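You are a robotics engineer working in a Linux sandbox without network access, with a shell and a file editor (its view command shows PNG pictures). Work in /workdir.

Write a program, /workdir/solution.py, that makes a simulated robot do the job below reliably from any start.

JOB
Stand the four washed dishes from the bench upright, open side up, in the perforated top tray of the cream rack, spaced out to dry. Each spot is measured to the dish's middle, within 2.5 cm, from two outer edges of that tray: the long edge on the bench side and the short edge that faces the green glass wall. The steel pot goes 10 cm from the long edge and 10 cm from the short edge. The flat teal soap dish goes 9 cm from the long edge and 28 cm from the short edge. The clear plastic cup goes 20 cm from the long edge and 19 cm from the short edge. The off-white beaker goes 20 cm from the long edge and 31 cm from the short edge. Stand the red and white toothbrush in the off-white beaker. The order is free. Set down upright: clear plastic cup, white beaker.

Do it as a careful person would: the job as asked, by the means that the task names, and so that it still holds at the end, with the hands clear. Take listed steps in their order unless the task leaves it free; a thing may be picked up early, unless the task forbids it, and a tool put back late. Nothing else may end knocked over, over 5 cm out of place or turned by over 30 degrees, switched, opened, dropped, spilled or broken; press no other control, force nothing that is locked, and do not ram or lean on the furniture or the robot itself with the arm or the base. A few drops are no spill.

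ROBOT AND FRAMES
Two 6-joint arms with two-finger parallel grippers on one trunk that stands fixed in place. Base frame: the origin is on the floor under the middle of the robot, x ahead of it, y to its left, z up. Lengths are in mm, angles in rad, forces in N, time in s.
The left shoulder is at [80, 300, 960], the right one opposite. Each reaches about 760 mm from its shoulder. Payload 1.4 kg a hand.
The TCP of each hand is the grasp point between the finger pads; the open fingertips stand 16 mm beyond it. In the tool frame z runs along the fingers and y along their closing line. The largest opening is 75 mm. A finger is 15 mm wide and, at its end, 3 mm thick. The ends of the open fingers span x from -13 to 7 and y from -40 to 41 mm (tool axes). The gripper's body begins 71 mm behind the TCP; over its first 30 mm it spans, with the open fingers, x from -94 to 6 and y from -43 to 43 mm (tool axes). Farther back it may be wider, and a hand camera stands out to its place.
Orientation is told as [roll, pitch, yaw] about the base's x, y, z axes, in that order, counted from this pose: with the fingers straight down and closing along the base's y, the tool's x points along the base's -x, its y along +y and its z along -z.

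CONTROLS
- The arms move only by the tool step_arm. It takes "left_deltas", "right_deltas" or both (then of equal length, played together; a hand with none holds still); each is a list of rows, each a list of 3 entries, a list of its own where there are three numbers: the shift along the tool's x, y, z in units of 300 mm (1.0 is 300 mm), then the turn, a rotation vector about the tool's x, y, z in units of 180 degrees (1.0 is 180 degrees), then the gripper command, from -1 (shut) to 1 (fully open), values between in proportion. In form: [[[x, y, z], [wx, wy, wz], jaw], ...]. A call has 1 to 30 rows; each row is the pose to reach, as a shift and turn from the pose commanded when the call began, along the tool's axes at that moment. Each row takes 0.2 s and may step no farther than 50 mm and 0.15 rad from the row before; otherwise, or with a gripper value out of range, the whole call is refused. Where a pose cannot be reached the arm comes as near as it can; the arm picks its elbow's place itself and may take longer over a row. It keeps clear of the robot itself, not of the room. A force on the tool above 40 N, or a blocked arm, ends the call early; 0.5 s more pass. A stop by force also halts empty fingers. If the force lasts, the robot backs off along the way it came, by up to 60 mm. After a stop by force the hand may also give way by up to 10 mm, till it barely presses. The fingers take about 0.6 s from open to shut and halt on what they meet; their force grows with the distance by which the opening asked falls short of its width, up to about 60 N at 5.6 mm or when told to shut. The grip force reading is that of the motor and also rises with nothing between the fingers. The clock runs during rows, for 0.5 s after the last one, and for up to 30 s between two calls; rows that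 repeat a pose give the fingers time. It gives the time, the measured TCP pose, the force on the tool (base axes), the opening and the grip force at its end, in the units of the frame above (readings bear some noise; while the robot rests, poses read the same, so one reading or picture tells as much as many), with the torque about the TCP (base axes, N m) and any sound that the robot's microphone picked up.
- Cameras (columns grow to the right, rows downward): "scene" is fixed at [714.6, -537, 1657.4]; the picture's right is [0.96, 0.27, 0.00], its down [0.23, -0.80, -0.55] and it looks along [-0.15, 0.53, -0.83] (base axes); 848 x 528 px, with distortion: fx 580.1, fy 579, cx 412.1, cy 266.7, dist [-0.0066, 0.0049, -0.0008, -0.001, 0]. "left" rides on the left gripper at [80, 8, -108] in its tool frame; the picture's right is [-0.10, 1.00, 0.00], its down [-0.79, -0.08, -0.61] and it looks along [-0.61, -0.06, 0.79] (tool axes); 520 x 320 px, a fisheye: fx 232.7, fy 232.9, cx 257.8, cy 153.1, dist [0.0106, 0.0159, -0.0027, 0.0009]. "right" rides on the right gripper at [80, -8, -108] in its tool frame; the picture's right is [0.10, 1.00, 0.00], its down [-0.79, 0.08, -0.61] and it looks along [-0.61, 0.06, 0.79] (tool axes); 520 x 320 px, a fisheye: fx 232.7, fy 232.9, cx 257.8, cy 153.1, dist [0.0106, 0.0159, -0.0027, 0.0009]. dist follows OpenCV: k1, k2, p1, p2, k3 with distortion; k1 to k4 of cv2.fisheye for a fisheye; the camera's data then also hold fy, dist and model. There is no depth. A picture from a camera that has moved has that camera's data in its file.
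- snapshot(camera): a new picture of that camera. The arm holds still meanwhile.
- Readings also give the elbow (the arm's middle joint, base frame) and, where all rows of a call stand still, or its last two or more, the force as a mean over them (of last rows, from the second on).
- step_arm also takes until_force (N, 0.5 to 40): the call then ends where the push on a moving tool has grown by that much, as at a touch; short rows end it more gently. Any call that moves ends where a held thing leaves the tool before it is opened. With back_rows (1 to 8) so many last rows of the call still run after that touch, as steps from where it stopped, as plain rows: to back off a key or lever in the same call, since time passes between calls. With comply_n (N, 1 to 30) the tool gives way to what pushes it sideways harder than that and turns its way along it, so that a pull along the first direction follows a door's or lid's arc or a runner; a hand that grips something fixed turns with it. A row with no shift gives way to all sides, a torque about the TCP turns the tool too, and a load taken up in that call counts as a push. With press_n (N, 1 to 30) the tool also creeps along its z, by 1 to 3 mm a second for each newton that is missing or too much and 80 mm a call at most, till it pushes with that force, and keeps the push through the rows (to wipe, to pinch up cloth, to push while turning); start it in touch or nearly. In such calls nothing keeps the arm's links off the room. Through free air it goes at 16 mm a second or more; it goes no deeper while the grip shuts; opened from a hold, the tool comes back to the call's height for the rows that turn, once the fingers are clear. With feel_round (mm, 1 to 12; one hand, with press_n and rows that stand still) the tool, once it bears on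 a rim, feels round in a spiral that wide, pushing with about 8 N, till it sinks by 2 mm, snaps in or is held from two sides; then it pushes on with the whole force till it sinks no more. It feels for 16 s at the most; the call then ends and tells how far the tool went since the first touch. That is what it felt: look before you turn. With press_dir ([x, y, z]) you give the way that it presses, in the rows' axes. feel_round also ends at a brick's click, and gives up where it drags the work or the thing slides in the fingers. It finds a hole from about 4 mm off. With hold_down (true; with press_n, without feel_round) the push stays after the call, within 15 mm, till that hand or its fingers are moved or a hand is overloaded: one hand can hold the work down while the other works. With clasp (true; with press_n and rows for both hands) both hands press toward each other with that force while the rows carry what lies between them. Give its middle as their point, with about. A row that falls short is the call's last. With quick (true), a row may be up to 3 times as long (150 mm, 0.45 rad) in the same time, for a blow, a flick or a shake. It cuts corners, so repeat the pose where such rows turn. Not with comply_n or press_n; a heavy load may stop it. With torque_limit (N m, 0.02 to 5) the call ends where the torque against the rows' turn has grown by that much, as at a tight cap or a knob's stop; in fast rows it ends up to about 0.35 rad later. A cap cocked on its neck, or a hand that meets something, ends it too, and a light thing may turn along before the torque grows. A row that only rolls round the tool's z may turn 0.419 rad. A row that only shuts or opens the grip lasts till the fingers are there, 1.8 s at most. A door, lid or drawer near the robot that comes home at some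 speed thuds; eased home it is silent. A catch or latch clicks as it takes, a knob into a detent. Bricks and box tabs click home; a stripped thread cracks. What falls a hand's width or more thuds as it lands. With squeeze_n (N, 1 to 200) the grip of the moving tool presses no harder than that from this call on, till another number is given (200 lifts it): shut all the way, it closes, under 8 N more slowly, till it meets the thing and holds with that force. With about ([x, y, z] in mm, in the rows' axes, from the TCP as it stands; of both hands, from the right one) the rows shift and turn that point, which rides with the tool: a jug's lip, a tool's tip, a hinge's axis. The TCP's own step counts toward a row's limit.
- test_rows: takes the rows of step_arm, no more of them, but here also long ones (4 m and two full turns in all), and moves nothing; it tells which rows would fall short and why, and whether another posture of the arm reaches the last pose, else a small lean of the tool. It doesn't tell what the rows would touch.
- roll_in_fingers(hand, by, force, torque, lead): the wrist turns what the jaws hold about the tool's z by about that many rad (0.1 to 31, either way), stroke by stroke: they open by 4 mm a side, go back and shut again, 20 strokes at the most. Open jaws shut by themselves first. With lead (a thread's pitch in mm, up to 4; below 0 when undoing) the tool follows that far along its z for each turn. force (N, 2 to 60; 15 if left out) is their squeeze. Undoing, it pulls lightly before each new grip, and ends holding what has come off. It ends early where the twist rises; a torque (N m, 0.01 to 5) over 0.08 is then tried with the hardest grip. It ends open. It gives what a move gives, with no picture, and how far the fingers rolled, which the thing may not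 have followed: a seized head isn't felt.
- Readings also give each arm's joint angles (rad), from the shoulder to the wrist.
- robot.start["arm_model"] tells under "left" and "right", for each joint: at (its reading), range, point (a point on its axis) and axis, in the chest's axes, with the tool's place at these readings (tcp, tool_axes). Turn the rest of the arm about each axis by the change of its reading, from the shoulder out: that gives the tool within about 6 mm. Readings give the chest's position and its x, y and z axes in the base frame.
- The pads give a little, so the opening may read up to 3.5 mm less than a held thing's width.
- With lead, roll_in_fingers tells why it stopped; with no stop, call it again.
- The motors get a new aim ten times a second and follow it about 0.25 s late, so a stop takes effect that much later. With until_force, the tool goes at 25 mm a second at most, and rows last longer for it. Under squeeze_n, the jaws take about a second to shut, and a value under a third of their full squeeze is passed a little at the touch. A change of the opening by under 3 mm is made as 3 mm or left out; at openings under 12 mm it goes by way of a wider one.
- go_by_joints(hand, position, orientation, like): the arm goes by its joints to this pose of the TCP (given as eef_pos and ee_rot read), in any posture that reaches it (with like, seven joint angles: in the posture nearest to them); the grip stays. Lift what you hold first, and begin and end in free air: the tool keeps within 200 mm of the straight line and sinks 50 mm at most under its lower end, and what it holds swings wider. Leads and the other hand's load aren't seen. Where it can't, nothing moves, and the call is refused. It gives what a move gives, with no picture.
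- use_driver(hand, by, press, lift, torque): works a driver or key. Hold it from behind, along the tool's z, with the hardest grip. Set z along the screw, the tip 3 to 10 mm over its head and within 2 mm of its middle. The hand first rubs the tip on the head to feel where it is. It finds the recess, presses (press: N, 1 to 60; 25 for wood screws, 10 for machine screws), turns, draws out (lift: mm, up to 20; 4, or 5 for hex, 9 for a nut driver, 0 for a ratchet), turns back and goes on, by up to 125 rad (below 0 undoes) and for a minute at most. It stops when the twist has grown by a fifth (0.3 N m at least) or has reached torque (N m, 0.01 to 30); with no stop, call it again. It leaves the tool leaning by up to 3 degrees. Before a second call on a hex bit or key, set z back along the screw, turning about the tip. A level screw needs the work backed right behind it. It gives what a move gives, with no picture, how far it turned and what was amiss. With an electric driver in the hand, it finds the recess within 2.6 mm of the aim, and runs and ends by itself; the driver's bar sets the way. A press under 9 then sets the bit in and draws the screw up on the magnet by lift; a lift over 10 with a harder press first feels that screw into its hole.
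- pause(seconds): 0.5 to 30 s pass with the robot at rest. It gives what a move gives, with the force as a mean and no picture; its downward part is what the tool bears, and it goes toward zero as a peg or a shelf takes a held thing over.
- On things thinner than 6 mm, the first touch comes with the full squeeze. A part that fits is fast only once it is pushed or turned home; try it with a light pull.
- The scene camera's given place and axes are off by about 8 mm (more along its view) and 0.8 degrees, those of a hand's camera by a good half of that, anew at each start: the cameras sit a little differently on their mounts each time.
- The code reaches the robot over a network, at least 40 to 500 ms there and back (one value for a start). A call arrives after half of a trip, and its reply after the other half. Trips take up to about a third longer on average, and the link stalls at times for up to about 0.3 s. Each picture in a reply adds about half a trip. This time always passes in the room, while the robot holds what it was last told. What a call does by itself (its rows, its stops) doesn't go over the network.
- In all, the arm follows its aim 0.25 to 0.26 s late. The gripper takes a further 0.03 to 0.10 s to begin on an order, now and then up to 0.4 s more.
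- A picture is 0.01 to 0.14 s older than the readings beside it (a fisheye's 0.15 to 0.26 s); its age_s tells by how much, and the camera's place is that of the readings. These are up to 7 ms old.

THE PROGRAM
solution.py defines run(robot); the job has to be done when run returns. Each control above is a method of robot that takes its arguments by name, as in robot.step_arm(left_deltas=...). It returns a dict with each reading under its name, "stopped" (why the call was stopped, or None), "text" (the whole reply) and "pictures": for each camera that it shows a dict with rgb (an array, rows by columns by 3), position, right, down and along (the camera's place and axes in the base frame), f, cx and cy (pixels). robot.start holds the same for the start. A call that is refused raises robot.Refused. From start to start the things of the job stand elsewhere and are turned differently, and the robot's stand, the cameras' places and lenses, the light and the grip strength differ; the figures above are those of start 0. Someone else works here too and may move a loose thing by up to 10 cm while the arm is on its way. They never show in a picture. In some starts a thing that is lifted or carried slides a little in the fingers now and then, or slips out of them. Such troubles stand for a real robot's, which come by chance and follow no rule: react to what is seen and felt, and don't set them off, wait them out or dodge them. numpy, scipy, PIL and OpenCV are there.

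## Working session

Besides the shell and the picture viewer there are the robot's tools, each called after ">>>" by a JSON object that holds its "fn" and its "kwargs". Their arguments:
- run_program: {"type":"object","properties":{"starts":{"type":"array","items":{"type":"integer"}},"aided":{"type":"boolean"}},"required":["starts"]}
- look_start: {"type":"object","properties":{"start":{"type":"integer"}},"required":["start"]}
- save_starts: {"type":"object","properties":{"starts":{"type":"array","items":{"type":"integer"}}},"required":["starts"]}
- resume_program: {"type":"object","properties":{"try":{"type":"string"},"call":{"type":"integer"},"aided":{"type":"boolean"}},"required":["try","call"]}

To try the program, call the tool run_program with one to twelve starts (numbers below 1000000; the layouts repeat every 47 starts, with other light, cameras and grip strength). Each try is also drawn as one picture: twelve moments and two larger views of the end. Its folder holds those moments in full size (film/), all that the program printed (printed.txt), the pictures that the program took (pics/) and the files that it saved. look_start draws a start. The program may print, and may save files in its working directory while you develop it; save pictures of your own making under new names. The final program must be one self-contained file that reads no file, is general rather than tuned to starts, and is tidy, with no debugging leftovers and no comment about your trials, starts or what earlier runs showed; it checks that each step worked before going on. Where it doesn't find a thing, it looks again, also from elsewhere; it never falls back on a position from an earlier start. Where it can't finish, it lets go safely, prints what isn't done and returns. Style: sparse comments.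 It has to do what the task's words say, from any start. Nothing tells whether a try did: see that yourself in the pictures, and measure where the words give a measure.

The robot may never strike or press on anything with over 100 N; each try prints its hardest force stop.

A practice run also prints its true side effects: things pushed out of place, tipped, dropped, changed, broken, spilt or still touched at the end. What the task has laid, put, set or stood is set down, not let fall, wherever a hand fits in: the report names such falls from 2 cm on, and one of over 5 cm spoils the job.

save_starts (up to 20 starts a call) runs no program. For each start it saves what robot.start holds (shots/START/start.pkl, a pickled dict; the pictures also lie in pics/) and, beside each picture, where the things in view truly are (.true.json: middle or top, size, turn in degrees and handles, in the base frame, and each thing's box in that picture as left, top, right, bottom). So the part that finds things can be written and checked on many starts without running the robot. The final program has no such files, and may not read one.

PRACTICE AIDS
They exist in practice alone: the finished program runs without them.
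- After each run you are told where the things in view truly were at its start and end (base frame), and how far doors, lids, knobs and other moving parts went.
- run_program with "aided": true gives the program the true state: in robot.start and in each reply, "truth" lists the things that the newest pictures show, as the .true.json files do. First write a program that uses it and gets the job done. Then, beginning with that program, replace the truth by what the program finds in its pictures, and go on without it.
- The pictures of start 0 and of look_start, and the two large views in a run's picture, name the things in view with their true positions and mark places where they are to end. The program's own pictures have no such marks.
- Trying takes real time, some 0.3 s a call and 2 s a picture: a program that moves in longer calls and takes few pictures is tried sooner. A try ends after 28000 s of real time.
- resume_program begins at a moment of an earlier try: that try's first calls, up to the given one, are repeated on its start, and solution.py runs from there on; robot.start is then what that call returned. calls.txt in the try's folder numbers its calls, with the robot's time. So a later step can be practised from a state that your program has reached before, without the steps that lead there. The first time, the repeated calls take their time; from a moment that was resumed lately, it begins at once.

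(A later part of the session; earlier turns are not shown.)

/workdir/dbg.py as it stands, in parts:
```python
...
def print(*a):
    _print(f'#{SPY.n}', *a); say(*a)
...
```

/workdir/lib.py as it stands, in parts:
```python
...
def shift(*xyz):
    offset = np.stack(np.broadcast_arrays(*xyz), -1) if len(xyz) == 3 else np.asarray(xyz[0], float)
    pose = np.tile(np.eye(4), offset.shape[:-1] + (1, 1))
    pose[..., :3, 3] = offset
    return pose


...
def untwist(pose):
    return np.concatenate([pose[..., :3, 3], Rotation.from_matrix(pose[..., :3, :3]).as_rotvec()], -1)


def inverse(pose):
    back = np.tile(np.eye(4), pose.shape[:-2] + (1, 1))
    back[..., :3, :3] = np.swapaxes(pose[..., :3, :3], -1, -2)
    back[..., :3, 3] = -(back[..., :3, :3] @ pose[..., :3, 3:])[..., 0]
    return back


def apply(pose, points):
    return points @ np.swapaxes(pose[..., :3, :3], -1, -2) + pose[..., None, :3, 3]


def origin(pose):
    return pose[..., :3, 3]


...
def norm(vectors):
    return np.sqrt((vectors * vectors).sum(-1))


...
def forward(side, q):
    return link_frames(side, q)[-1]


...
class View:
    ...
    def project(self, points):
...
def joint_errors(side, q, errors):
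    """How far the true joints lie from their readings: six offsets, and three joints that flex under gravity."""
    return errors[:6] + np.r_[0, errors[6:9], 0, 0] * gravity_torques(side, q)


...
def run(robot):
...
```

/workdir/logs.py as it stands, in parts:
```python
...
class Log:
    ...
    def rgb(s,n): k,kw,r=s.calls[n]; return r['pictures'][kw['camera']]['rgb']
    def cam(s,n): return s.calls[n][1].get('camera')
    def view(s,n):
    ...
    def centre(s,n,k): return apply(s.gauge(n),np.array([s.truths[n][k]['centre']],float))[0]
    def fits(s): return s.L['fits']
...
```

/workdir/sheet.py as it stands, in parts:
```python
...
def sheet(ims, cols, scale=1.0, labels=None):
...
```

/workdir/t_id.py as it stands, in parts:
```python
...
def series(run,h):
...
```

```bash
cd /workdir && cat > strip.py <<'E'
from logs import *
def strip(run,ns,cols=4,sc=1.0,half=190):
    g=Log(run); ims=[];lab=[]
    for n in ns:
        if isinstance(n,tuple): n,c=n
        else: c=(0,0,60)
        im=g.rgb(n)[...,::-1]
        if g.cam(n)=='scene':
            u=g.view(n).project(apply(g.tray,np.array([c],float)))[0]; im=cv2.getRectSubPix(cv2.resize(im,None,fx=1.4,fy=1.4,interpolation=cv2.INTER_CUBIC),(390,300),tuple((u*1.4).tolist()))
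        else: im=cv2.copyMakeBorder(cv2.resize(im,(390,240)),30,30,0,0,0)
        ims.append(im); lab.append(f'{run[9:]}#{n}')
    return ims,lab
def show(*specs,cols=4):
    I=[];L=[]
    for s in specs: a,b=strip(*s); I+=a; L+=b
    cv2.imwrite('/workdir/v/a.png',sheet(I,cols,labels=L))
E
python3 -c "
from strip import *
show(('013_start52',[156,157,172,202]),('013_start148',[115,119,120,(140,(200,100,0))]))"
```

```text
(no output)
```

View /workdir/v/a.png

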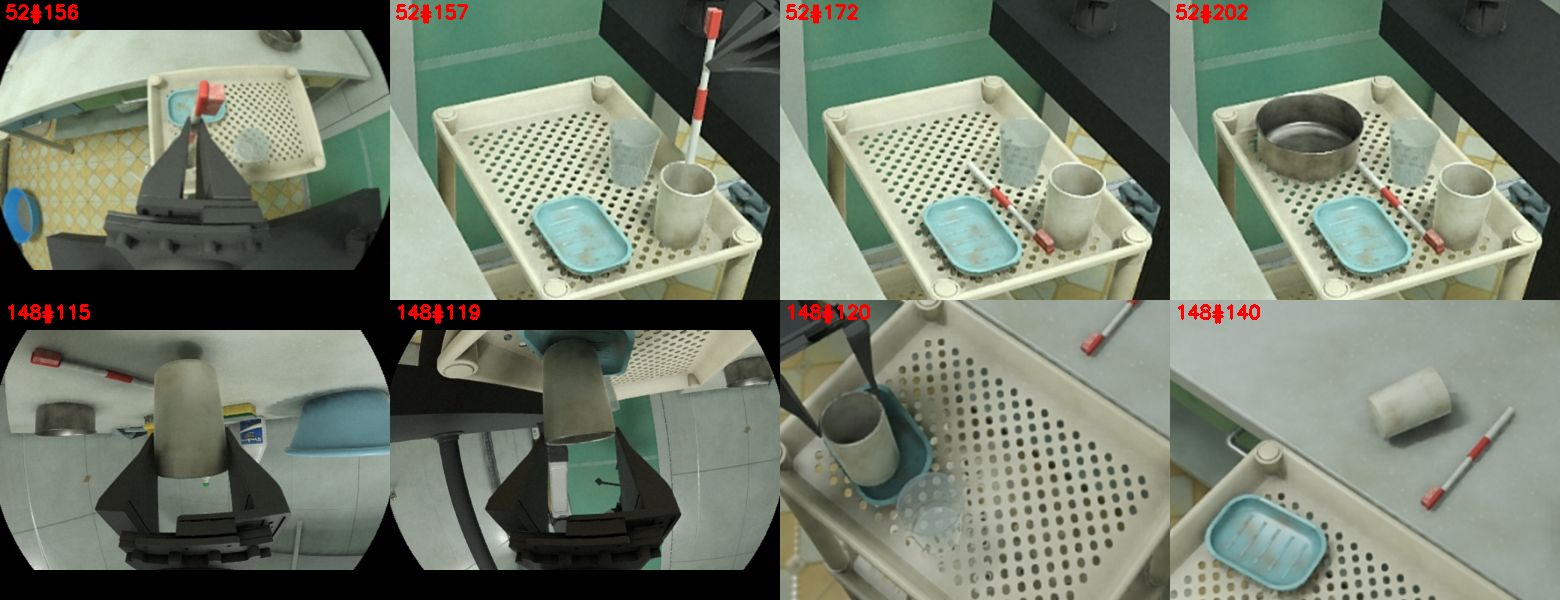

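```bash
cd /workdir && grep SURVEY runs/013_start52/dbg.txt | sed -n 4,5p | cut -c1-520; cat > /tmp/a.py <<'E'
import sys; sys.path.insert(0,'/workdir')
from logs import *
np.set_printoptions(precision=0)
def path(run,h,ns,held=None,step=2):
    g=Log(run); side,S=series(run,h); e=g.L['errors'][int(h=='right')]
    for s in S:
        if s['n'] in ns:
            q=np.array([c+joint_errors(side,c,e) for c in s['c']]); T=inverse(g.tray)@forward(side,q)
            print(s['n'],*[f"{origin(t if held is None else t@held)}{'' if held is not None else (t[:3,2]*10)}" for t in T[(len(T)-1)%step::step]])
g=Log('013_start52')
for n in (157,172): print(n,{k:apply(inverse(g.tray),g.centre(n,k)[None])[0] for k in ('beaker','toothbrush')})
f=[f for f in g.fits() if f[0]==156][0]; held=inverse(f[5])@f[4][0]; print(untwist(held)[:3],held[:3,0]*10)
path('013_start52','right',range(158,172))
print('tip'); path('013_start52','right',range(158,168),held@shift(87,0,4.7))
g=Log('013_start148')
for n in (116,120,140): print(n,{k:(apply(inverse(g.tray),g.centre(n,k)[None])[0],g.truths[n][k]['tilt']) for k in ('beaker','dish')})
f=[f for f in g.fits() if f[0]==115][0]; held=inverse(f[5])@f[4][0]
print(apply(inverse(g.view(115).tool),g.centre(116,'beaker')[None]),apply(inverse(g.view(119).tool),g.centre(120,'beaker')[None]))
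path('013_start148','left',range(113,125),held)
E
python3 /tmp/a.py
```

```text
#136 SURVEY [('dish', [43.0, 87.0, 0.0], 'err [-1.5 -2.   0.5] tilt 0/0'), ('beaker', [-67.0, 116.0, 0.0], 'err [ 0.1 -0.7 -0.8] tilt 0/0'), ('pot', [288.0, -209.0, -20.0], 'err [ 0.2  0.5 -0.2] tilt 0/0'), ('cup', [-66.0, 0.0, 0.0], 'err [-0.4  0.   0.2] tilt 0/0'), ('toothbrush', [275.0, -1.0, -20.0], 'err [ 0.2 -1.4  0. ] tilt 90/90')]
#172 SURVEY [('dish', [44.0, 87.0, 0.0], 'err [-1.2 -2.2  0.5] tilt 0/0'), ('beaker', [-64.0, 118.0, 0.0], 'err [-0.3 -0.4 -0.8] tilt 0/0'), ('pot', [288.0, -209.0, -20.0], 'err [ 0.2  0.5 -0.2] tilt 0/0'), ('cup', [-67.0, 0.0, 0.0], 'err [-0.6  0.1  0.2] tilt 0/0'), ('toothbrush', [-25.0, 47.0, 0.0], 'err [ 1.6 -3.6 -4. ] tilt 91/90')]
157 {'beaker': array([-67., 117.,  43.]), 'toothbrush': array([-70., 101., 191.])}
172 {'beaker': array([-64., 118.,  43.]), 'toothbrush': array([-24.,  51.,   9.])}
[-22.  -1.  41.] [-7. -0.  7.]
158 [-84. 103. 246.][ 8. -1. -6.]
159 [-83. 104. 243.][ 8. -1. -7.]
160 [-83. 105. 239.][ 8. -1. -7.]
161 [-82. 105. 236.][ 8. -1. -7.]
162 [-81. 105. 226.][ 8. -1. -7.] [-81. 106. 207.][ 8. -1. -7.] [-80. 107. 188.][ 8. -1. -7.] [-80. 109. 168.][ 8. -1. -7.]
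163 [-79. 108. 162.][ 8. -1. -7.] [-79. 107. 149.][ 8. -1. -7.] [-79. 107. 135.][ 8. -1. -7.]
164 [-79. 107. 128.][ 8. -1. -7.]
165 [-79. 107. 125.][ 8. -1. -7.]
166 [-79. 107. 121.][ 8. -1. -7.]
167 [-78. 108. 126.][ 8. -1. -6.]
168 [-78. 108. 126.][ 8. -1. -6.] [-78. 108. 126.][ 8. -1. -6.]
169 [-82. 111. 136.][ 8. -1. -6.] [-97. 113. 149.][ 8. -1. -6.]
170 [-103.  113.  159.][ 8. -1. -6.] [-120.  114.  173.][ 8. -1. -6.]
171 [-74.  74. 195.][ 7. -1. -7.] [-36.  24. 210.][ 7. -2. -7.] [-12. -34. 209.][ 6. -2. -8.] [  0. -91. 202.][ 5. -3. -8.] [   2. -145.  190.][ 4. -3. -8.] [  -5. -194.  179.][ 3. -3. -9.] [ -15. -238.  172.][ 2. -3. -9.] [ -26. -278.  170.][ 2. -3. -9.] [ -37. -313.  172.][ 2. -3. -9.] [ -49. -343.  177.][ 2. -3. -9.] [ -62. -368.  183.][ 2. -3. -9.] [ -76. -389.  190.][ 2. -3. -9.] [ -90. -406.  198.][ 3. -2. -9.] [-103. -421.  207.][ 3. -2. -9.]
tip
158 [-67. 118. 117.]
159 [-68. 120. 114.]
160 [-68. 120. 110.]
161 [-67. 119. 106.]
162 [-67. 117.  97.] [-66. 118.  77.] [-66. 119.  58.] [-65. 120.  39.]
163 [-64. 119.  32.] [-64. 119.  19.] [-64. 118.   5.]
164 [-64. 118.  -2.]
165 [-64. 118.  -5.]
166 [-64. 118.  -9.]
167 [-62. 120.  -4.]
116 {'beaker': (array([301.,  88.,  50.]), 2), 'dish': (array([49., 89.,  8.]), 0)}
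120 {'beaker': (array([-59.,  94.,  59.]), 9), 'dish': (array([-42.,  97.,  18.]), 16)}
140 {'beaker': (array([279.,  97.,   9.]), 87), 'dish': (array([ 37., 105.,   8.]), 0)}
[[18.  3. 21.]] [[27.  2. 44.]]
113 [311.  79. -24.]
114 [310.  78. -12.] [309.  78.  -1.] [306.  80.  10.] [305.  81.  22.] [305.  82.  33.]
117 [296.  78.  31.] [276.  70.  26.] [256.  65.  23.] [235.  63.  23.] [212.  69.  31.] [189.  78.  49.] [170.  78.  67.] [139.  72.  74.] [97. 69. 71.]
118 [78. 70. 67.] [41. 77. 56.] [ 4. 89. 45.] [-33. 103.  35.] [-70. 118.  27.]
121 [-75. 124.  21.] [-85. 136.  10.]
122 [-74. 142.   8.] [-34. 140.  19.] [  8. 143.  29.] [ 51. 151.  33.] [ 93. 160.  30.] [134. 163.  21.] [172. 152.   8.] [206. 130.  -7.] [235. 105. -22.]
123 [232. 110. -16.] [224. 120.  -5.]
124 [235. 109.  14.] [262. 105.  -1.] [292.  93.  -4.]
```

```bash
cd /workdir
cat > t_slide.py <<'E'
from logs import *
np.set_printoptions(precision=0)
for run in sorted(glob.glob(sys.argv[1])):
    g=Log(run[5:]); rows=[]; last=None
    for n,k,vp,guess,r,tool in g.fits():
        if len(vp)<2 and '011' not in run or (last and last[0]==n): continue
        v=g.view(n)
        if '011' in run and (v.gap>62 or 16<v.gap<52): continue
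        m=n+1 if n+1 in g.truths and g.cam(n+1)=='scene' else n
        c=apply(inverse(tool),g.centre(m,k)[None])[0]
        if last and last[1]==k and n-last[0]<=5:
            d=tool[:3,:3]@(c-last[2])
            rows.append(f'{k[:4]} {d[2]:.0f}/{norm(d[:2]):.0f}'+('!' if norm(d)>9 else ''))
        last=(n,k,c)
    print(run[5:],*rows)
E
python3 t_slide.py 'runs/01[123]_*'
```

```text
011_start1 dish 1/5 cup 0/5 beak 0/3 toot -1/1 pot -3/6
011_start105 dish 1/6 cup -0/2 beak -1/3 pot 1/4
011_start148 dish 0/6 cup 2/5 beak 1/4 toot -3/2 pot 4/8
011_start17 dish -2/1 cup -3/5 beak -0/5 pot -0/6
011_start190 dish -1/1 cup -1/1 beak 0/2 toot 2/2 pot -4/1
011_start233 dish 2/7 cup 1/4 beak -1/4 toot -1/3 pot 3/2
011_start24 dish 1/3 cup -2/7 beak 0/3 beak -0/2 pot -1/6
011_start6 dish 1/2 cup 0/2 beak 2/2 toot -3/2 pot -31/19!
011_start60 dish -3/14! cup 1/4 beak -1/11! toot -8/5! pot 2/3
011_start77 dish 1/6 cup 1/7 beak -2/5 toot -0/2 pot 2/3
012_start105 dish 1/4 cup 3/7
012_start11 dish -2/6 cup 3/6
012_start148 dish 3/9! cup 1/7
012_start17 dish -2/2 cup -3/4
012_start190 dish -0/2 cup 0/2
012_start24 dish 2/4 cup -2/5
012_start36 dish 2/4 cup 7/9!
012_start52 dish -1/3 cup -3/2
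012_start6 dish -2/2 cup 0/4
012_start60 dish -2/10! cup 1/10!
013_start105 dish -3/5 cup 1/5 beak -5/3 toot -2/3 pot 1/4
013_start148 dish -2/8 cup -2/3 dish 1/0 beak -5/8! pot 4/9!
013_start17 dish -5/3 cup -4/4 beak 0/6 toot -1/2 pot 0/5
013_start190 dish 0/1 cup -1/3 beak -1/1 toot 2/2 pot -5/4
013_start24 dish 0/4 cup -2/5 beak 0/4 beak -0/6 toot 0/1 pot -1/5
013_start52 dish -2/3 cup -4/4 beak 2/4 toot -2/4 pot -4/3
013_start6 dish 0/3 cup 0/3 beak 0/2 toot -2/2 pot -0/2
013_start60 dish -2/15! cup 1/6 beak 2/13! toot -11/3! pot 2/2
```

```bash
cd /workdir && python3 - <<'E'
import re,glob,numpy as np
np.set_printoptions(precision=0,suppress=True)
A=[]
for f in sorted(glob.glob('runs/01[23]_*/dbg.txt')):
    for l in open(f):
        m=re.match(r'#(\d+) +send (\d+) miss \[(.*?)\].*gap (.*)',l)
        if m:
            v=np.array(m[3].split(),float); A.append(np.linalg.norm(v))
            if A[-1]>12: print(f[5:-8],m[1],'rows',m[2],v,m[4],end=' | ')
print(np.percentile(A,[50,90,99]))
E
grep -h CAL runs/013_*/dbg.txt | cut -c1-40,170-520 | sed 's/array//g; s/  */ /g' | head -8
```

```text
012_start105 87 rows 9 [ -2.  -2. -12.] 58.5 | 012_start11 51 rows 10 [ -7.   2. -14.] 2.0 | 012_start60 63 rows 10 [ -5.  -2. -15.] 1.9 | 013_start105 170 rows 11 [-10.   0. -19.] 6.6 | 013_start148 118 rows 9 [ 10. -11.  20.] 60.2 | 013_start148 121 rows 3 [  8. -10.  18.] 60.2 | 013_start148 123 rows 3 [-10.  11. -33.] 60.2 | 013_start148 264 rows 10 [ -8.  -0. -11.] 5.1 | 013_start17 183 rows 11 [-13.  -1. -28.] 5.1 | 013_start190 174 rows 10 [ -8.  -2. -12.] 6.6 | 013_start24 213 rows 11 [-10.  -0. -20.] 7.2 | 013_start52 118 rows 9 [ -2.   2. -12.] 60.0 | 013_start52 185 rows 10 [ -6.  -0. -14.] 5.0 | 013_start6 177 rows 11 [-10.  -1. -20.] 6.5 | 013_start60 164 rows 10 [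 -9.   1. -17.] 7.0 | [ 2.  5. 11.]
#35 CAL 81s [431.7 -52.2 820. ] -0.4 {'n -1.5]), ([1.4, 1.3, 1.2]), ([ 2.7, -5.9, 1.7])), (([-0.6, -0.4, 0.5, 2.3, 0.3, 2. ]), ([0.6, 1.1, 1.1]), ([ 2.3, -0. , -6.2]))]
#35 CAL 89s [396.2 -33.9 820. ] 2.4 {'na 5.4]), ([-0. , 1.1, 1. ]), ([ 2.2, -4.6, -1.7])), (([ 2.5, -0.3, -1. , -3.1, -0.5, 1.2]), ([0.7, 1.2, 1.2]), ([-5.2, -3.5, -0. ]))]
#35 CAL 92s [450.9 -8. 820. ] -1.1 {'n1.8]), ([0.7, 1.2, 1.2]), ([-2. , 0.1, 7.8])), (([-0.8, -0. , -0.1, -0.7, -1.1, -2.6]), ([0.1, 1. , 1. ]), ([-1.8, -3.9, -8.3]))]
#36 CAL 95s [391.4 47.9 820. ] 0.1 {'na1.8]), ([0.5, 1.3, 1.3]), ([ 1.1, -5.5, 0.2])), (([ 1.7, 0.5, -0.3, 0.6, -4. , -6.1]), ([0.1, 1.1, 1. ]), ([ 3.3, -4.4, -0.4]))]
#35 CAL 83s [446.5 2.7 820. ] 0.3 {'na.3]), ([0.4, 1.2, 1.2]), ([-2.2, -0.9, 0.6])), (([-0.2, -0.2, -0.5, -0.8, 0.3, 3.1]), ([0.8, 1.1, 1.2]), ([-0.6, -0.5, 3. ]))]
#35 CAL 87s [393.1 -42.7 820. ] 1.3 {'na-0.2]), ([-0.3, 1.2, 1.2]), ([-0.9, -5.5, -1.4])), (([ 1.7, -0.3, -0.7, -1.6, -1.6, 1.3]), ([1. , 1.2, 1.1]), ([-0.5, 7. , 1.3]))]
#37 CAL 94s [439.9 -58.9 820. ] -1.1 {'n -0.8]), ([0.4, 1.1, 1.2]), ([-0.9, -4. , -2.2])), (([-0.9, -0.1, -0.1, 1.4, -0.6, -1.7]), ([0.3, 1.1, 1. ]), ([-2.7, -0.3, 11.1]))]
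#35 CAL 86s [378.6 -52.1 820. ] 0.2 {'na 2.7]), ([-0.2, 1.1, 1. ]), ([ 2. , -2.1, 4.4])), (([ 0.8, -0.2, -0.2, 2.7, -2.8, -0.7]), ([0.5, 1.3, 1.2]), ([3.2, 1.7, 6. ]))]
```

```bash
cd /workdir && ls && wc -l src/* && cat build.py ed.py
```

```text
an1.pkl
an1.py
an2.py
an3.py
an4.py
an5.py
build.py
cal.pkl
cams.pkl
dbg.py
dbg.txt
ed.py
geo.py
ik.py
kin.py
lat.py
lib.py
lib_old.py
logs.py
pics
runs
sheet.py
shots
solution.py
src
start0
strip.py
t_24.py
t_cal.py
t_cal2.py
t_dims.py
t_dims2.py
t_dish.py
t_dish2.py
t_fake.py
t_find.py
t_fing.py
t_fing2.py
t_fr.py
t_fr2.py
t_id.py
t_id2.py
t_order.py
t_plan.py
t_pres.py
t_search.py
t_slide.py
t_surv.py
t_surv0.py
t_tray.py
t_vp.py
v
verb.py
x_fric.py
  165 src/a_geometry.py
  199 src/b_camera.py
  146 src/c_things.py
  158 src/d_finding.py
  173 src/e_arm.py
   65 src/f_room.py
  138 src/g_grasps.py
   47 src/h_calibration.py
  304 src/i_job.py
 1395 total
import glob,sys
def source(extra=()):
    return ''.join(open(f).read() for f in sorted(glob.glob('/workdir/src/*.py'))+list(extra))
if __name__=='__main__':
    open('/workdir/lib.py','w').write(source())
    open('/workdir/solution.py','w').write(source(sys.argv[1:]).rstrip()+'\n')
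def sub(p,*pairs):
    p=p if p.startswith('/') else '/workdir/src/'+p; s=open(p).read()
    for a,b in pairs:
        assert s.count(a)==1,(p,a,s.count(a)); s=s.replace(a,b)
    open(p,'w').write(s)
```

```bash
cd /workdir && cat src/a_geometry.py src/b_camera.py src/c_things.py
```

```text
"""Stand the washed dishes in the rack's top tray and the toothbrush in the beaker.

The holes in the tray serve as a calibration target for the cameras and both arms. The things are found
by fitting their outlines to the pictures, and each grasp is chosen so that the hand is clear both where
it takes the thing and where it sets it down. Lengths are in mm; poses are 4x4 matrices in the base frame.
"""
import collections
import contextlib
import copy
import itertools

import cv2
import numpy as np
from scipy import ndimage
from scipy.optimize import least_squares
from scipy.spatial.transform import Rotation

X, Y, Z = range(3)
BENCH_Z, TRAY_Z, RIM_Z = 800.0, 820.0, 851.0
TRAY_HALF = np.array([133.0, 190.0])
BENCH_EDGE = 162.0
HOLE_PITCH = 10.5
HOLES = np.array([(i, j) for i in range(-9, 10) for j in range(-14, 15) if (i + j) % 2 == 0])


# ---------------------------------------------------------------- poses

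def shift(*xyz):
    offset = np.stack(np.broadcast_arrays(*xyz), -1) if len(xyz) == 3 else np.asarray(xyz[0], float)
    pose = np.tile(np.eye(4), offset.shape[:-1] + (1, 1))
    pose[..., :3, 3] = offset
    return pose


def turn(axis, angle):
    angle = np.asarray(angle, float)
    i, j = (axis + 1) % 3, (axis + 2) % 3
    pose = np.tile(np.eye(4), angle.shape + (1, 1))
    pose[..., i, i] = pose[..., j, j] = np.cos(angle)
    pose[..., j, i] = np.sin(angle)
    pose[..., i, j] = -np.sin(angle)
    return pose


def twist(vector):
    """The pose of a shift (first three entries) and a rotation vector (last three)."""
    pose = shift(vector[..., :3])
    pose[..., :3, :3] = Rotation.from_rotvec(vector[..., 3:]).as_matrix()
    return pose


def untwist(pose):
    return np.concatenate([pose[..., :3, 3], Rotation.from_matrix(pose[..., :3, :3]).as_rotvec()], -1)


def inverse(pose):
    back = np.tile(np.eye(4), pose.shape[:-2] + (1, 1))
    back[..., :3, :3] = np.swapaxes(pose[..., :3, :3], -1, -2)
    back[..., :3, 3] = -(back[..., :3, :3] @ pose[..., :3, 3:])[..., 0]
    return back


def apply(pose, points):
    return points @ np.swapaxes(pose[..., :3, :3], -1, -2) + pose[..., None, :3, 3]


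def origin(pose):
    return pose[..., :3, 3]


def heading(pose):
    return np.arctan2(pose[..., 1, 0], pose[..., 0, 0])


def norm(vectors):
    return np.sqrt((vectors * vectors).sum(-1))


def ramp(value, low, high):
    return np.clip((value - low) / (high - low), 0, 1)


def grid(*axes):
    return np.stack(np.meshgrid(*axes, indexing="ij"), -1).reshape(-1, len(axes)).astype(float)


# ---------------------------------------------------------------- arm model

UPPER_ARM, FOREARM, FOREARM_BEND = 264.0, np.hypot(245, 60), np.arctan2(60, 245)
FINGERS_DOWN = np.diag([-1.0, 1.0, -1.0, 1.0])
WRIST_TO_TOOL = turn(Y, np.pi / 2) @ shift(44, 0, 166.3)
JOINT_LOW = np.array([-2.3, -1.45, 0.42, -1.46, -1.44, -1.98])
JOINT_HIGH = np.array([2.3, 1.95, 2.95, 1.46, 1.44, 1.98])
OPEN = 75.0
TIP = 16.5


def link_frames(side, q):
    """Shoulder, elbow, forearm's end, wrist and tool for joints (swing, shoulder, elbow, pitch, yaw, roll)."""
    shoulder = shift(60, 300 * side, 960) @ turn(Z, q[..., 0]) @ shift(20, 0, 0) @ turn(Y, q[..., 1])
    elbow = shoulder @ shift(0, 0, UPPER_ARM) @ turn(Y, q[..., 2] - np.pi / 2)
    end = elbow @ shift(245, 0, 60) @ turn(Y, q[..., 3])
    wrist = end @ shift(74, 0, 0) @ turn(Z, q[..., 4]) @ turn(X, q[..., 5])
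    return shoulder, elbow, end, wrist, wrist @ WRIST_TO_TOOL


def forward(side, q):
    return link_frames(side, q)[-1]


def solve_joints(side, tool):
    """Joints for a tool pose; out of reach the elbow comes out nearly straight, which is past its limit."""
    wrist = tool @ inverse(WRIST_TO_TOOL)
    x, y, z = np.moveaxis(origin(wrist) - [60, 300 * side, 960], -1, 0)
    swing = np.arctan2(y, x)
    axes = turn(Z, -swing) @ wrist
    pitch = np.arctan2(-axes[..., 2, 0], axes[..., 0, 0])
    out, up = np.hypot(x, y) - 20 - 74 * np.cos(pitch), z + 74 * np.sin(pitch)
    bend = np.arccos(np.clip((out ** 2 + up ** 2 - UPPER_ARM ** 2 - FOREARM ** 2) / (2 * UPPER_ARM * FOREARM), -1, 0.993))
    shoulder = np.arctan2(out, up) - np.arctan2(FOREARM * np.sin(bend), UPPER_ARM + FOREARM * np.cos(bend))
    elbow = bend + FOREARM_BEND
    return np.stack([swing, shoulder, elbow, pitch - shoulder - elbow + np.pi / 2,
                     np.arcsin(np.clip(axes[..., 1, 0], -1, 1)), np.arctan2(-axes[..., 1, 2], axes[..., 1, 1])], -1)


def finger_balls():
    """Balls (x, y, z, radius) that fill one wedge-shaped finger, y counted from its pad."""
    balls = []
    for z in (15, 12, 8, 3, -3, -10, -18, -27, -37, -48):
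        radius = np.interp(z, [-50, -10, TIP], [13.5, 3.0, 1.5])
        pad = np.interp(z, [-55, -10], [3, 0])
        back = np.interp(z, [-48, -42, TIP], [-94, -63, -7])
        count = int((7 - back) / max(2.2 * radius, 6)) + 1
        balls += [(x, pad + radius, z, radius) for x in np.linspace(7 - radius, back + radius, count)]
    return np.array(balls)


FINGER = finger_balls()
PALM = np.array([(x, y, -74, 14) for x in (-81, -56, -32, -8) for y in (-32, 0, 32)]
                + [(-44, 0, -102, 30), (-44, 0, -135, 30), (-44, 0, -166, 34), (-82, 0, -95, 18)], float)


def hand_balls(side, gap, camera=True):
    finger = FINGER + [0, gap / 2, 0, 0]
    stalk = [(x, 5 * side, -122, 7) for x in (0, 16, 32, 48, 64)] + [(84, 8 * side, -121, 17)]
    return np.vstack([finger, finger * [1, -1, 1, 1], PALM] + ([stalk] if camera else []))


LINK_BALLS = [np.array(balls, float) for balls in (
    [(0, 0, z, 42) for z in (0, 55, 110, 165, 220, 264)],
    [(x, 0, min(x, 60), 38) for x in (45, 95, 145, 195)],
    [(0, 0, 0, 42), (74, 0, 55, 42)])]


def placed(pose, balls):
    radii = np.broadcast_to(balls[:, 3:], pose.shape[:-2] + (len(balls), 1))
    return np.concatenate([apply(pose, balls[:, :3]), radii], -1)


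def arm_balls(side, q, gap, upper_arm=False):
    frames = link_frames(side, q)
    parts = [placed(frame, balls) for frame, balls in zip(frames, LINK_BALLS)][0 if upper_arm else 1:]
    return np.concatenate(parts + [placed(frames[-1], hand_balls(side, gap))], -2)


# ---------------------------------------------------------------- pictures

WALLS = np.vstack([grid(np.linspace(-132, 132, 34), [-189, 189], np.arange(-9, 27, 7), [5]),
                   grid([-132, 132], np.linspace(-189, 189, 48), np.arange(-9, 27, 7), [5])])


class View:
    """A picture with its camera. Channels: log brightness, warmth and greenness."""

    def __init__(self, picture):
        self.pose = shift(picture["position"])
        axes = np.array([picture["right"], picture["down"], picture["along"]], float).T
        self.pose[:3, :3] = Rotation.from_matrix(axes).as_matrix()
        self.focal = np.array([picture["f"], picture.get("fy", picture["f"])])
        self.centre = np.array([picture["cx"], picture["cy"]])
        self.dist = np.array(picture["dist"], float)
        self.fisheye = picture["model"] == "fisheye"
        red, green, blue = np.moveaxis(np.log(picture["rgb"].astype(np.float32) + 12), -1, 0)
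        self.channels = np.dstack([(red + green + blue) / 3, red - blue, green - (red + blue) / 2])
        self.edge_maps, self.changed = {}, 1
        self.clear = np.zeros(red.shape, np.uint8)
        self.clear[2:-2, 2:-2] = 1
        if self.fisheye:
            rows, columns = np.indices(red.shape)
            self.clear[np.hypot(columns - self.centre[0], rows - self.centre[1]) > 1.08 * self.focal[0]] = 0

    def at(self, pose):
        view = copy.copy(self)
        view.pose = pose
        return view

    def project(self, points):
        local = (points - origin(self.pose)) @ self.pose[:3, :3]
        x, y, z = np.moveaxis(local, -1, 0)
        if self.fisheye:
            off_axis = np.hypot(x, y) + 1e-9
            angle = np.minimum(np.arctan2(off_axis, z), 1.6)
            scale = angle * np.polyval([*self.dist[::-1], 1], angle * angle) / off_axis
            return np.stack([x * scale, y * scale], -1) * self.focal + self.centre
        k1, k2, p1, p2, k3 = self.dist
        x, y = (np.clip(value / np.maximum(z, 1), -1.5, 1.5) for value in (x, y))
        r2 = x * x + y * y
        scale = np.polyval([k3, k2, k1, 1], r2)
        return np.stack([x * scale + 2 * p1 * x * y + p2 * (r2 + 2 * x * x),
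                         y * scale + 2 * p2 * x * y + p1 * (r2 + 2 * y * y)], -1) * self.focal + self.centre

    def sample(self, image, pixels):
        flat = pixels.reshape(-1, pixels.shape[-2], 2).astype(np.float32)
        values = cv2.remap(image, flat, None, cv2.INTER_LINEAR)
        return values.reshape(pixels.shape[:-1] + image.shape[2:])

    def edges(self, blur, shading):
        """Gradients across and down the picture, scaled so that every clear edge peaks near one."""
        if (blur, shading) not in self.edge_maps:
            smooth = cv2.GaussianBlur(self.channels, (0, 0), blur) * np.float32([shading, 2.5, 2])
            across, down = (cv2.Sobel(smooth, -1, *order, scale=1 / 8) for order in ((1, 0), (0, 1)))
            window = np.ones((2 * round(2 * blur) + 1,) * 2, np.uint8)
            scale = cv2.dilate(np.sqrt((across ** 2 + down ** 2).sum(-1)), window)[..., None] + 0.022 / blur
            self.edge_maps[blur, shading] = across / scale, down / scale
        return self.edge_maps[blur, shading]

    def compare(self, earlier):
        """Mark where the picture differs from an earlier one of the same camera."""
        change = cv2.GaussianBlur(self.channels - earlier.channels, (0, 0), 1.0)
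        change = norm((change - np.median(change, (0, 1))) * np.float32([1, 2.5, 2]))
        self.changed = np.maximum(ramp(cv2.dilate(change, np.ones((3, 3), np.uint8)), 0.06, 0.12), 1 - earlier.clear)

    def sees(self, points):
        return self.sample(self.clear, self.project(points)) > 0

    def hide(self, balls, margin=2.0):
        """Leave out the part of the picture that these balls cover."""
        self.clear = self.clear.copy()
        local = apply(inverse(self.pose), balls[:, :3])
        size = self.focal[0] * (1.25 * balls[:, 3] + margin) / (norm(local) if self.fisheye else local[:, Z])
        for pixel, radius, depth in zip(self.project(balls[:, :3]), size, local[:, Z]):
            if depth > 20:
                cv2.circle(self.clear, tuple(np.round(pixel).astype(int).tolist()), int(radius + 1), 0, -1)
        return self

    def hide_thing(self, thing, pose):
        self.clear = self.clear.copy()
        outline = cv2.convexHull(self.project(apply(pose, thing.balls[:, :3])).round().astype(np.int32))
        cv2.fillConvexPoly(self.clear, outline, 0)
        cv2.polylines(self.clear, [outline], True, 0, 7)
        return self

    def facing(self, target, tray, things):
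        """A copy without the tray's walls and the things that stand in front of this point."""
        view, eye = self.at(self.pose), origin(self.pose)
        walls = placed(tray, WALLS)
        view.hide(walls[norm(walls[:, :3] - eye) < norm(target - eye) - 10], 0.5)
        for thing, pose in things.items():
            if norm(apply(pose, thing.anchor[None])[0] - eye) < norm(target - eye):
                view.hide_thing(thing, pose)
        return view


# ---------------------------------------------------------------- the tray as a calibration target

def dark_spots(view, tray, reach):
    """Centres, in the plane of the tray's floor, of the round dark spots within reach of its middle."""
    steps = np.arange(-reach, reach + 1.0)
    pixels = view.project(apply(tray, grid(steps, steps, [0]))).reshape(len(steps), len(steps), 2)
    plane = view.sample(view.channels[..., 0] - 0.3 * view.channels[..., 1], pixels)
    fine = cv2.GaussianBlur(plane, (0, 0), 2.3)
    depth = cv2.GaussianBlur(plane, (0, 0), 5) - fine
    xx, yy, xy = (cv2.Sobel(fine, -1, *order) for order in ((0, 2), (2, 0), (1, 1)))
    is_round = np.hypot(xx - yy, 2 * xy) < 0.55 * (xx + yy)
    peaks = (depth == ndimage.maximum_filter(depth, 9)) & (depth > 0.015) & is_round
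    i, j = np.nonzero((peaks & (view.sample(view.clear, pixels) > 0))[1:-1, 1:-1]) + np.ones((2, 1), int)

    def vertex(before, after):
        return (before - after) / (2 * (before + after - 2 * depth[i, j]) - 1e-9)

    return np.stack([steps[i] + vertex(depth[i - 1, j], depth[i + 1, j]),
                     steps[j] + vertex(depth[i, j - 1], depth[i, j + 1]), 0 * i], -1)


def nearest_holes(spots):
    diagonal = np.round(spots[:, :2] @ [[1, 1], [1, -1]] / (2 * HOLE_PITCH))
    holes = diagonal @ [[1, 1], [1, -1]]
    return holes, norm(spots[:, :2] - holes * HOLE_PITCH)


def on_floor(holes):
    return np.c_[holes * HOLE_PITCH, np.zeros(len(holes))]


def register(view, tray):
    """The camera's pose in the tray's frame and the number of holes that speak for it, or None."""
    spots = dark_spots(view, tray, 235)
    if len(spots) < 40:
        return None
    apart = norm(spots[:, None] - spots)
    in_lattice = (abs(apart - 1.41 * HOLE_PITCH) < 2.8).sum(1) >= 4
    seed = np.argmax((apart[:, in_lattice] < 45).sum(1) * in_lattice - 0.04 * norm(spots))
    given = view.at(inverse(tray) @ view.pose)
    pixels, rays = given.project(spots), spots - origin(given.pose)
    start = shift(on_floor(nearest_holes(spots)[0])[seed] - spots[seed]) @ given.pose
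    rays = rays @ start[:3, :3]

    def pairs(change):
        pose = start @ twist(change)
        down = rays @ pose[:3, :3].T
        return nearest_holes(origin(pose) - down * (pose[Z, 3] / down[:, Z:]))

    spread = np.array([8, 8, 12, 0.015, 0.015, 0.015]) * (4 if view.fisheye else 1)
    change = np.zeros(6)
    for radius in (25, 35, 50, 70, 100, 150, 500, 500):
        holes, miss = pairs(change)
        used = (apart[seed] < radius) & (miss < (4 if radius < 60 else 2.5))
        if used.sum() < 4:
            return None
        change = least_squares(
            lambda c: np.r_[2 * (view.at(start @ twist(c)).project(on_floor(holes[used])) - pixels[used]).ravel(),
                            c / spread], change, loss="soft_l1", x_scale=spread).x
    holes, miss = pairs(change)
    found = {tuple(hole) for hole in holes[miss < 2].astype(int)}

    def support(step):
        """The lattice repeats, so its outermost rows have to tell which hole is which."""
        pose = shift(*step * HOLE_PITCH, 0) @ start @ twist(change)
        floor = on_floor(HOLES)
        at_rim = floor + (origin(pose) - floor) * (RIM_Z - TRAY_Z) / pose[Z, 3]
        visible = view.at(pose).sees(floor) & (abs(at_rim[:, :2]) < TRAY_HALF - 8).all(1)
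        hit = np.array([tuple(hole) in found for hole in HOLES - step])
        return hit.sum() - 0.6 * (visible & ~hit).sum(), pose

    steps = [np.array(step) for step in itertools.product(range(-5, 6), repeat=2) if sum(step) % 2 == 0]
    votes, pose = max(map(support, steps), key=lambda result: result[0])
    return (pose, votes) if votes > 60 else None


def find_tray(view):
    """The tray's pose: its x points across the long edge to the bench, its y away from the green wall."""
    area = shift(430, 0, TRAY_Z)
    spots = dark_spots(view, area, 430)[:, :2]
    links = spots[:, None] - spots
    neighbours = abs(norm(links) - 1.41 * HOLE_PITCH) < 1.3
    inner = neighbours.sum(1) >= 4
    if inner.sum() < 20:
        return None
    links = links[inner][neighbours[inner]]
    yaw = np.angle(-np.exp(4j * np.arctan2(links[:, 1], links[:, 0])).sum()) / 4
    middle = area @ shift(*np.median(spots[inner], 0), 0)
    fits = []
    for quarter in (-1, 0, 1):
        guess = middle @ turn(Z, yaw + quarter * np.pi / 2)
        fit = register(view, guess) if guess[:2, X] @ origin(guess)[:2] > 0 else None
        if fit:
            fits.append(fit)
    if not fits:
        return None
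    seen = view.pose @ inverse(max(fits, key=lambda fit: fit[1])[0])
    ray = origin(seen) - origin(view.pose)
    return shift(origin(seen) + ray * (TRAY_Z - seen[Z, 3]) / ray[Z]) @ turn(Z, heading(seen))


# ---------------------------------------------------------------- the things

RUN = 4


class Tub:
    """An open vessel. Its plan is a rectangle (half sides: core) grown by a radius; its origin is under its middle."""

    shading = 1.0

    def __init__(self, name, height, top, foot, lip, spot, tint, squeeze, core=(0, 0), tinted=(0.3, 0.7)):
        self.name, self.height, self.top, self.foot, self.lip = name, height, top, foot, lip
        self.spot, self.tint, self.squeeze, self.core = spot, tint, squeeze, np.array(core, float)
        self.is_round = not any(core)
        self.flare = np.arctan2(top - foot, height)
        self.anchor = np.array([0, 0, height / 2])
        self.size = top + norm(self.core)
        self.body = np.vstack([self.ring(12, share * self.radius(z), z)[0] for share in tinted
                               for z in (0.3 * height, 0.75 * height)])
        shell = [self.ring(24, self.radius(z) - 3, z)[0] for z in np.linspace(3, height - 3, 2 + int(height > 30))]
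        self.balls = np.c_[np.vstack(shell), np.full(24 * len(shell), 3.0)]
        self.rests = turn(Z, np.radians([0] if self.is_round else np.arange(0, 180, 9)))
        on_its_side = shift(-height / 2, 0, foot) @ turn(Y, np.pi / 2 - self.flare)
        self.tipped = turn(Z, np.radians(np.arange(0, 360, 12))) @ on_its_side if height > self.size else []

    def radius(self, z):
        return self.foot + (self.top - self.foot) * np.clip(z / self.height, 0, 1)

    def ring(self, count, radius, z):
        """Points round the vessel and the outward directions there."""
        angle = (np.arange(count) + 0.5) * 2 * np.pi / count
        far = np.stack([np.cos(angle), np.sin(angle)], -1) * (self.core + self.top) * 1.1
        core = np.clip(far, -self.core, self.core)
        outward = (far - core) / norm(far - core)[:, None]
        return np.c_[core + radius * outward, np.full(count, z)], np.c_[outward, np.zeros(count)]

    def outline(self, eye):
        """Runs of points on the edges seen from the eye, and their directions, in the vessel's frame."""
        rim, outward = (part.reshape(-1, RUN, 3) for part in self.ring(64, self.top, self.height))
        foot = self.ring(64, self.foot, 1.0)[0].reshape(-1, RUN, 3)
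        facing = ((eye - rim) * (outward - [0, 0, np.tan(self.flare)])).sum((1, 2)) > 0
        along = np.cross([0, 0, 1], outward)
        if not self.is_round:
            near = ((eye - rim) * outward).sum((1, 2)) > 0
            outer = np.where(near[:, None, None], rim - [0, 0, 4], rim - [0, 0, 1.5])
            return np.vstack([outer, rim - self.lip * outward - [0, 0, 1]]), np.vstack([along, along])
        points = [rim - facing[:, None, None] * self.lip * outward, foot[facing]]
        directions = [along, along[facing]]
        grazing = self.foot + eye[Z] * np.tan(self.flare)
        if norm(eye[:2]) > 1.05 * abs(grazing):
            for sign in (-1, 1):
                angle = np.arctan2(eye[Y], eye[X]) + sign * np.arccos(grazing / norm(eye[:2]))
                z = np.linspace(0.1, 0.92, 3 * RUN) * self.height
                side = np.stack([self.radius(z) * np.cos(angle), self.radius(z) * np.sin(angle), z], -1)
                points.append(side.reshape(-1, RUN, 3))
                directions.append(np.gradient(side, axis=0).reshape(-1, RUN, 3))
        return np.vstack(points), np.vstack(directions)

    def distance(self, points, hollow=False):
        beside = norm(np.maximum(abs(points[..., :2]) - self.core, 0)) - self.radius(points[..., Z])
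        if hollow:
            beside = np.where(points[..., Z] > 3, abs(beside + self.lip / 2) - self.lip / 2, beside)
        above = abs(points[..., Z] - self.height / 2) - self.height / 2
        return np.hypot(np.maximum(beside, 0), np.maximum(above, 0)) + np.minimum(np.maximum(beside, above), 0)


class Brush:
    """The toothbrush lying along x, head at -x; its origin is under its middle."""

    name, is_round, height, size, shading, squeeze = "toothbrush", False, 10.0, 88.0, 0.4, 25
    axis_z = 4.7
    anchor = np.array([14.5, 0, axis_z])
    head = grid(np.linspace(-83, -63, 6), [2], [axis_z])
    body = np.vstack([grid(np.linspace(0, 29, 8), [0], [axis_z]), head])
    balls = np.c_[grid(np.linspace(-82, 83, 16), [0], [axis_z]), np.full(16, axis_z)]
    rests, tipped = turn(Z, np.radians(np.arange(0, 360, 4))) @ shift(-anchor[X], 0, 0), []

    @staticmethod
    def tint(light, warm, green):
        return ramp(warm, 0.03, 0.15) * ramp(-green, 0.04, 0.14)

    def outline(self, eye):
        across = np.array([0, self.axis_z - eye[Z], eye[Y]])
        across /= norm(across)
        points, directions = [], []
        for start, end, aside, radius in ((-84, -62, 4, 7), (-55, -8, 0, 3), (0, 13, 0, 4.7), (17, 30, 0, 4.7), (38, 82, 0, 4.5)):
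            for sign in (-1, 1):
                points.append(grid(np.linspace(start, end, RUN), [aside], [self.axis_z]) + sign * radius * across)
                directions.append(np.tile([1.0, 0, 0], (RUN, 1)))
        for x in (-87, -59, -3, 32, 87):
            points.append([x, 0, self.axis_z] + np.linspace(-2.5, 2.5, RUN)[:, None] * across)
            directions.append(np.tile(across, (RUN, 1)))
        return np.array(points), np.array(directions)

    def distance(self, points, hollow=False):
        return norm(np.maximum(abs(points - [0, 0, self.axis_z]) - [82, 0, 0], 0)) - 6


class Clutter:
    """Stands for whatever may be on the bench or in the tray without having been seen."""

    size = 50.0

    def distance(self, points):
        return points[..., Z] - 2 * self.size


class Fingers:
    """The open fingers as the hand's own camera sees them, in the tool's frame."""

    shading = 1.0
    corners = np.array([(-55, 3.7, -34.5), (-34, 1.9, -12), (-7, 0.7, TIP), (7, 0.3, TIP), (7, 2.2, TIP),
                        (7, 7.3, -13.5), (7, 18.8, -40.5), (7, 22.6, -50.5)]) + [0, OPEN / 2, 0]

    def outline(self, eye):
        points = self.corners[:-1, None] + np.linspace(0.15, 0.85, RUN)[:, None] * np.diff(self.corners, axis=0)[:, None]
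        points = np.vstack([points, points * [1, -1, 1]])
        directions = np.gradient(points, axis=1)
        return points, directions / norm(directions)[..., None]


def dark_steel(light, warm, green):
    return ramp(-light, 0.25, 0.55) * ramp(warm, -0.03, 0.01) * ramp(-warm, -0.28, -0.18) * ramp(-green, -0.08, -0.04)


def teal(light, warm, green):
    return ramp(-warm, 0.1, 0.18) * ramp(green, 0.02, 0.05) * ramp(warm, -0.55, -0.42)


def faint_blue(light, warm, green):
    return ramp(-warm, 0.015, 0.045) * ramp(warm, -0.18, -0.12)


def off_white(light, warm, green):
    return ramp(warm, 0.03, 0.08) * ramp(-warm, -0.35, -0.25) * ramp(green, -0.02, 0.01)


POT = Tub("steel pot", 51.5, 68, 64, 1.5, (100, 100), dark_steel, squeeze=50, tinted=(0.92, 0.97))
DISH = Tub("soap dish", 17, 30, 24, 5, (90, 280), teal, squeeze=25, core=(12.7, 31.8))
CUP = Tub("clear cup", 70.5, 30.5, 22.3, 0.5, (200, 190), faint_blue, squeeze=7)
BEAKER = Tub("beaker", 84.5, 29, 26.3, 1.5, (200, 310), off_white, squeeze=15)
BRUSH = Brush()
THINGS = (DISH, CUP, BEAKER, BRUSH, POT)
UNSEEN = {Clutter(): shift(0, 0, BENCH_Z)}
```

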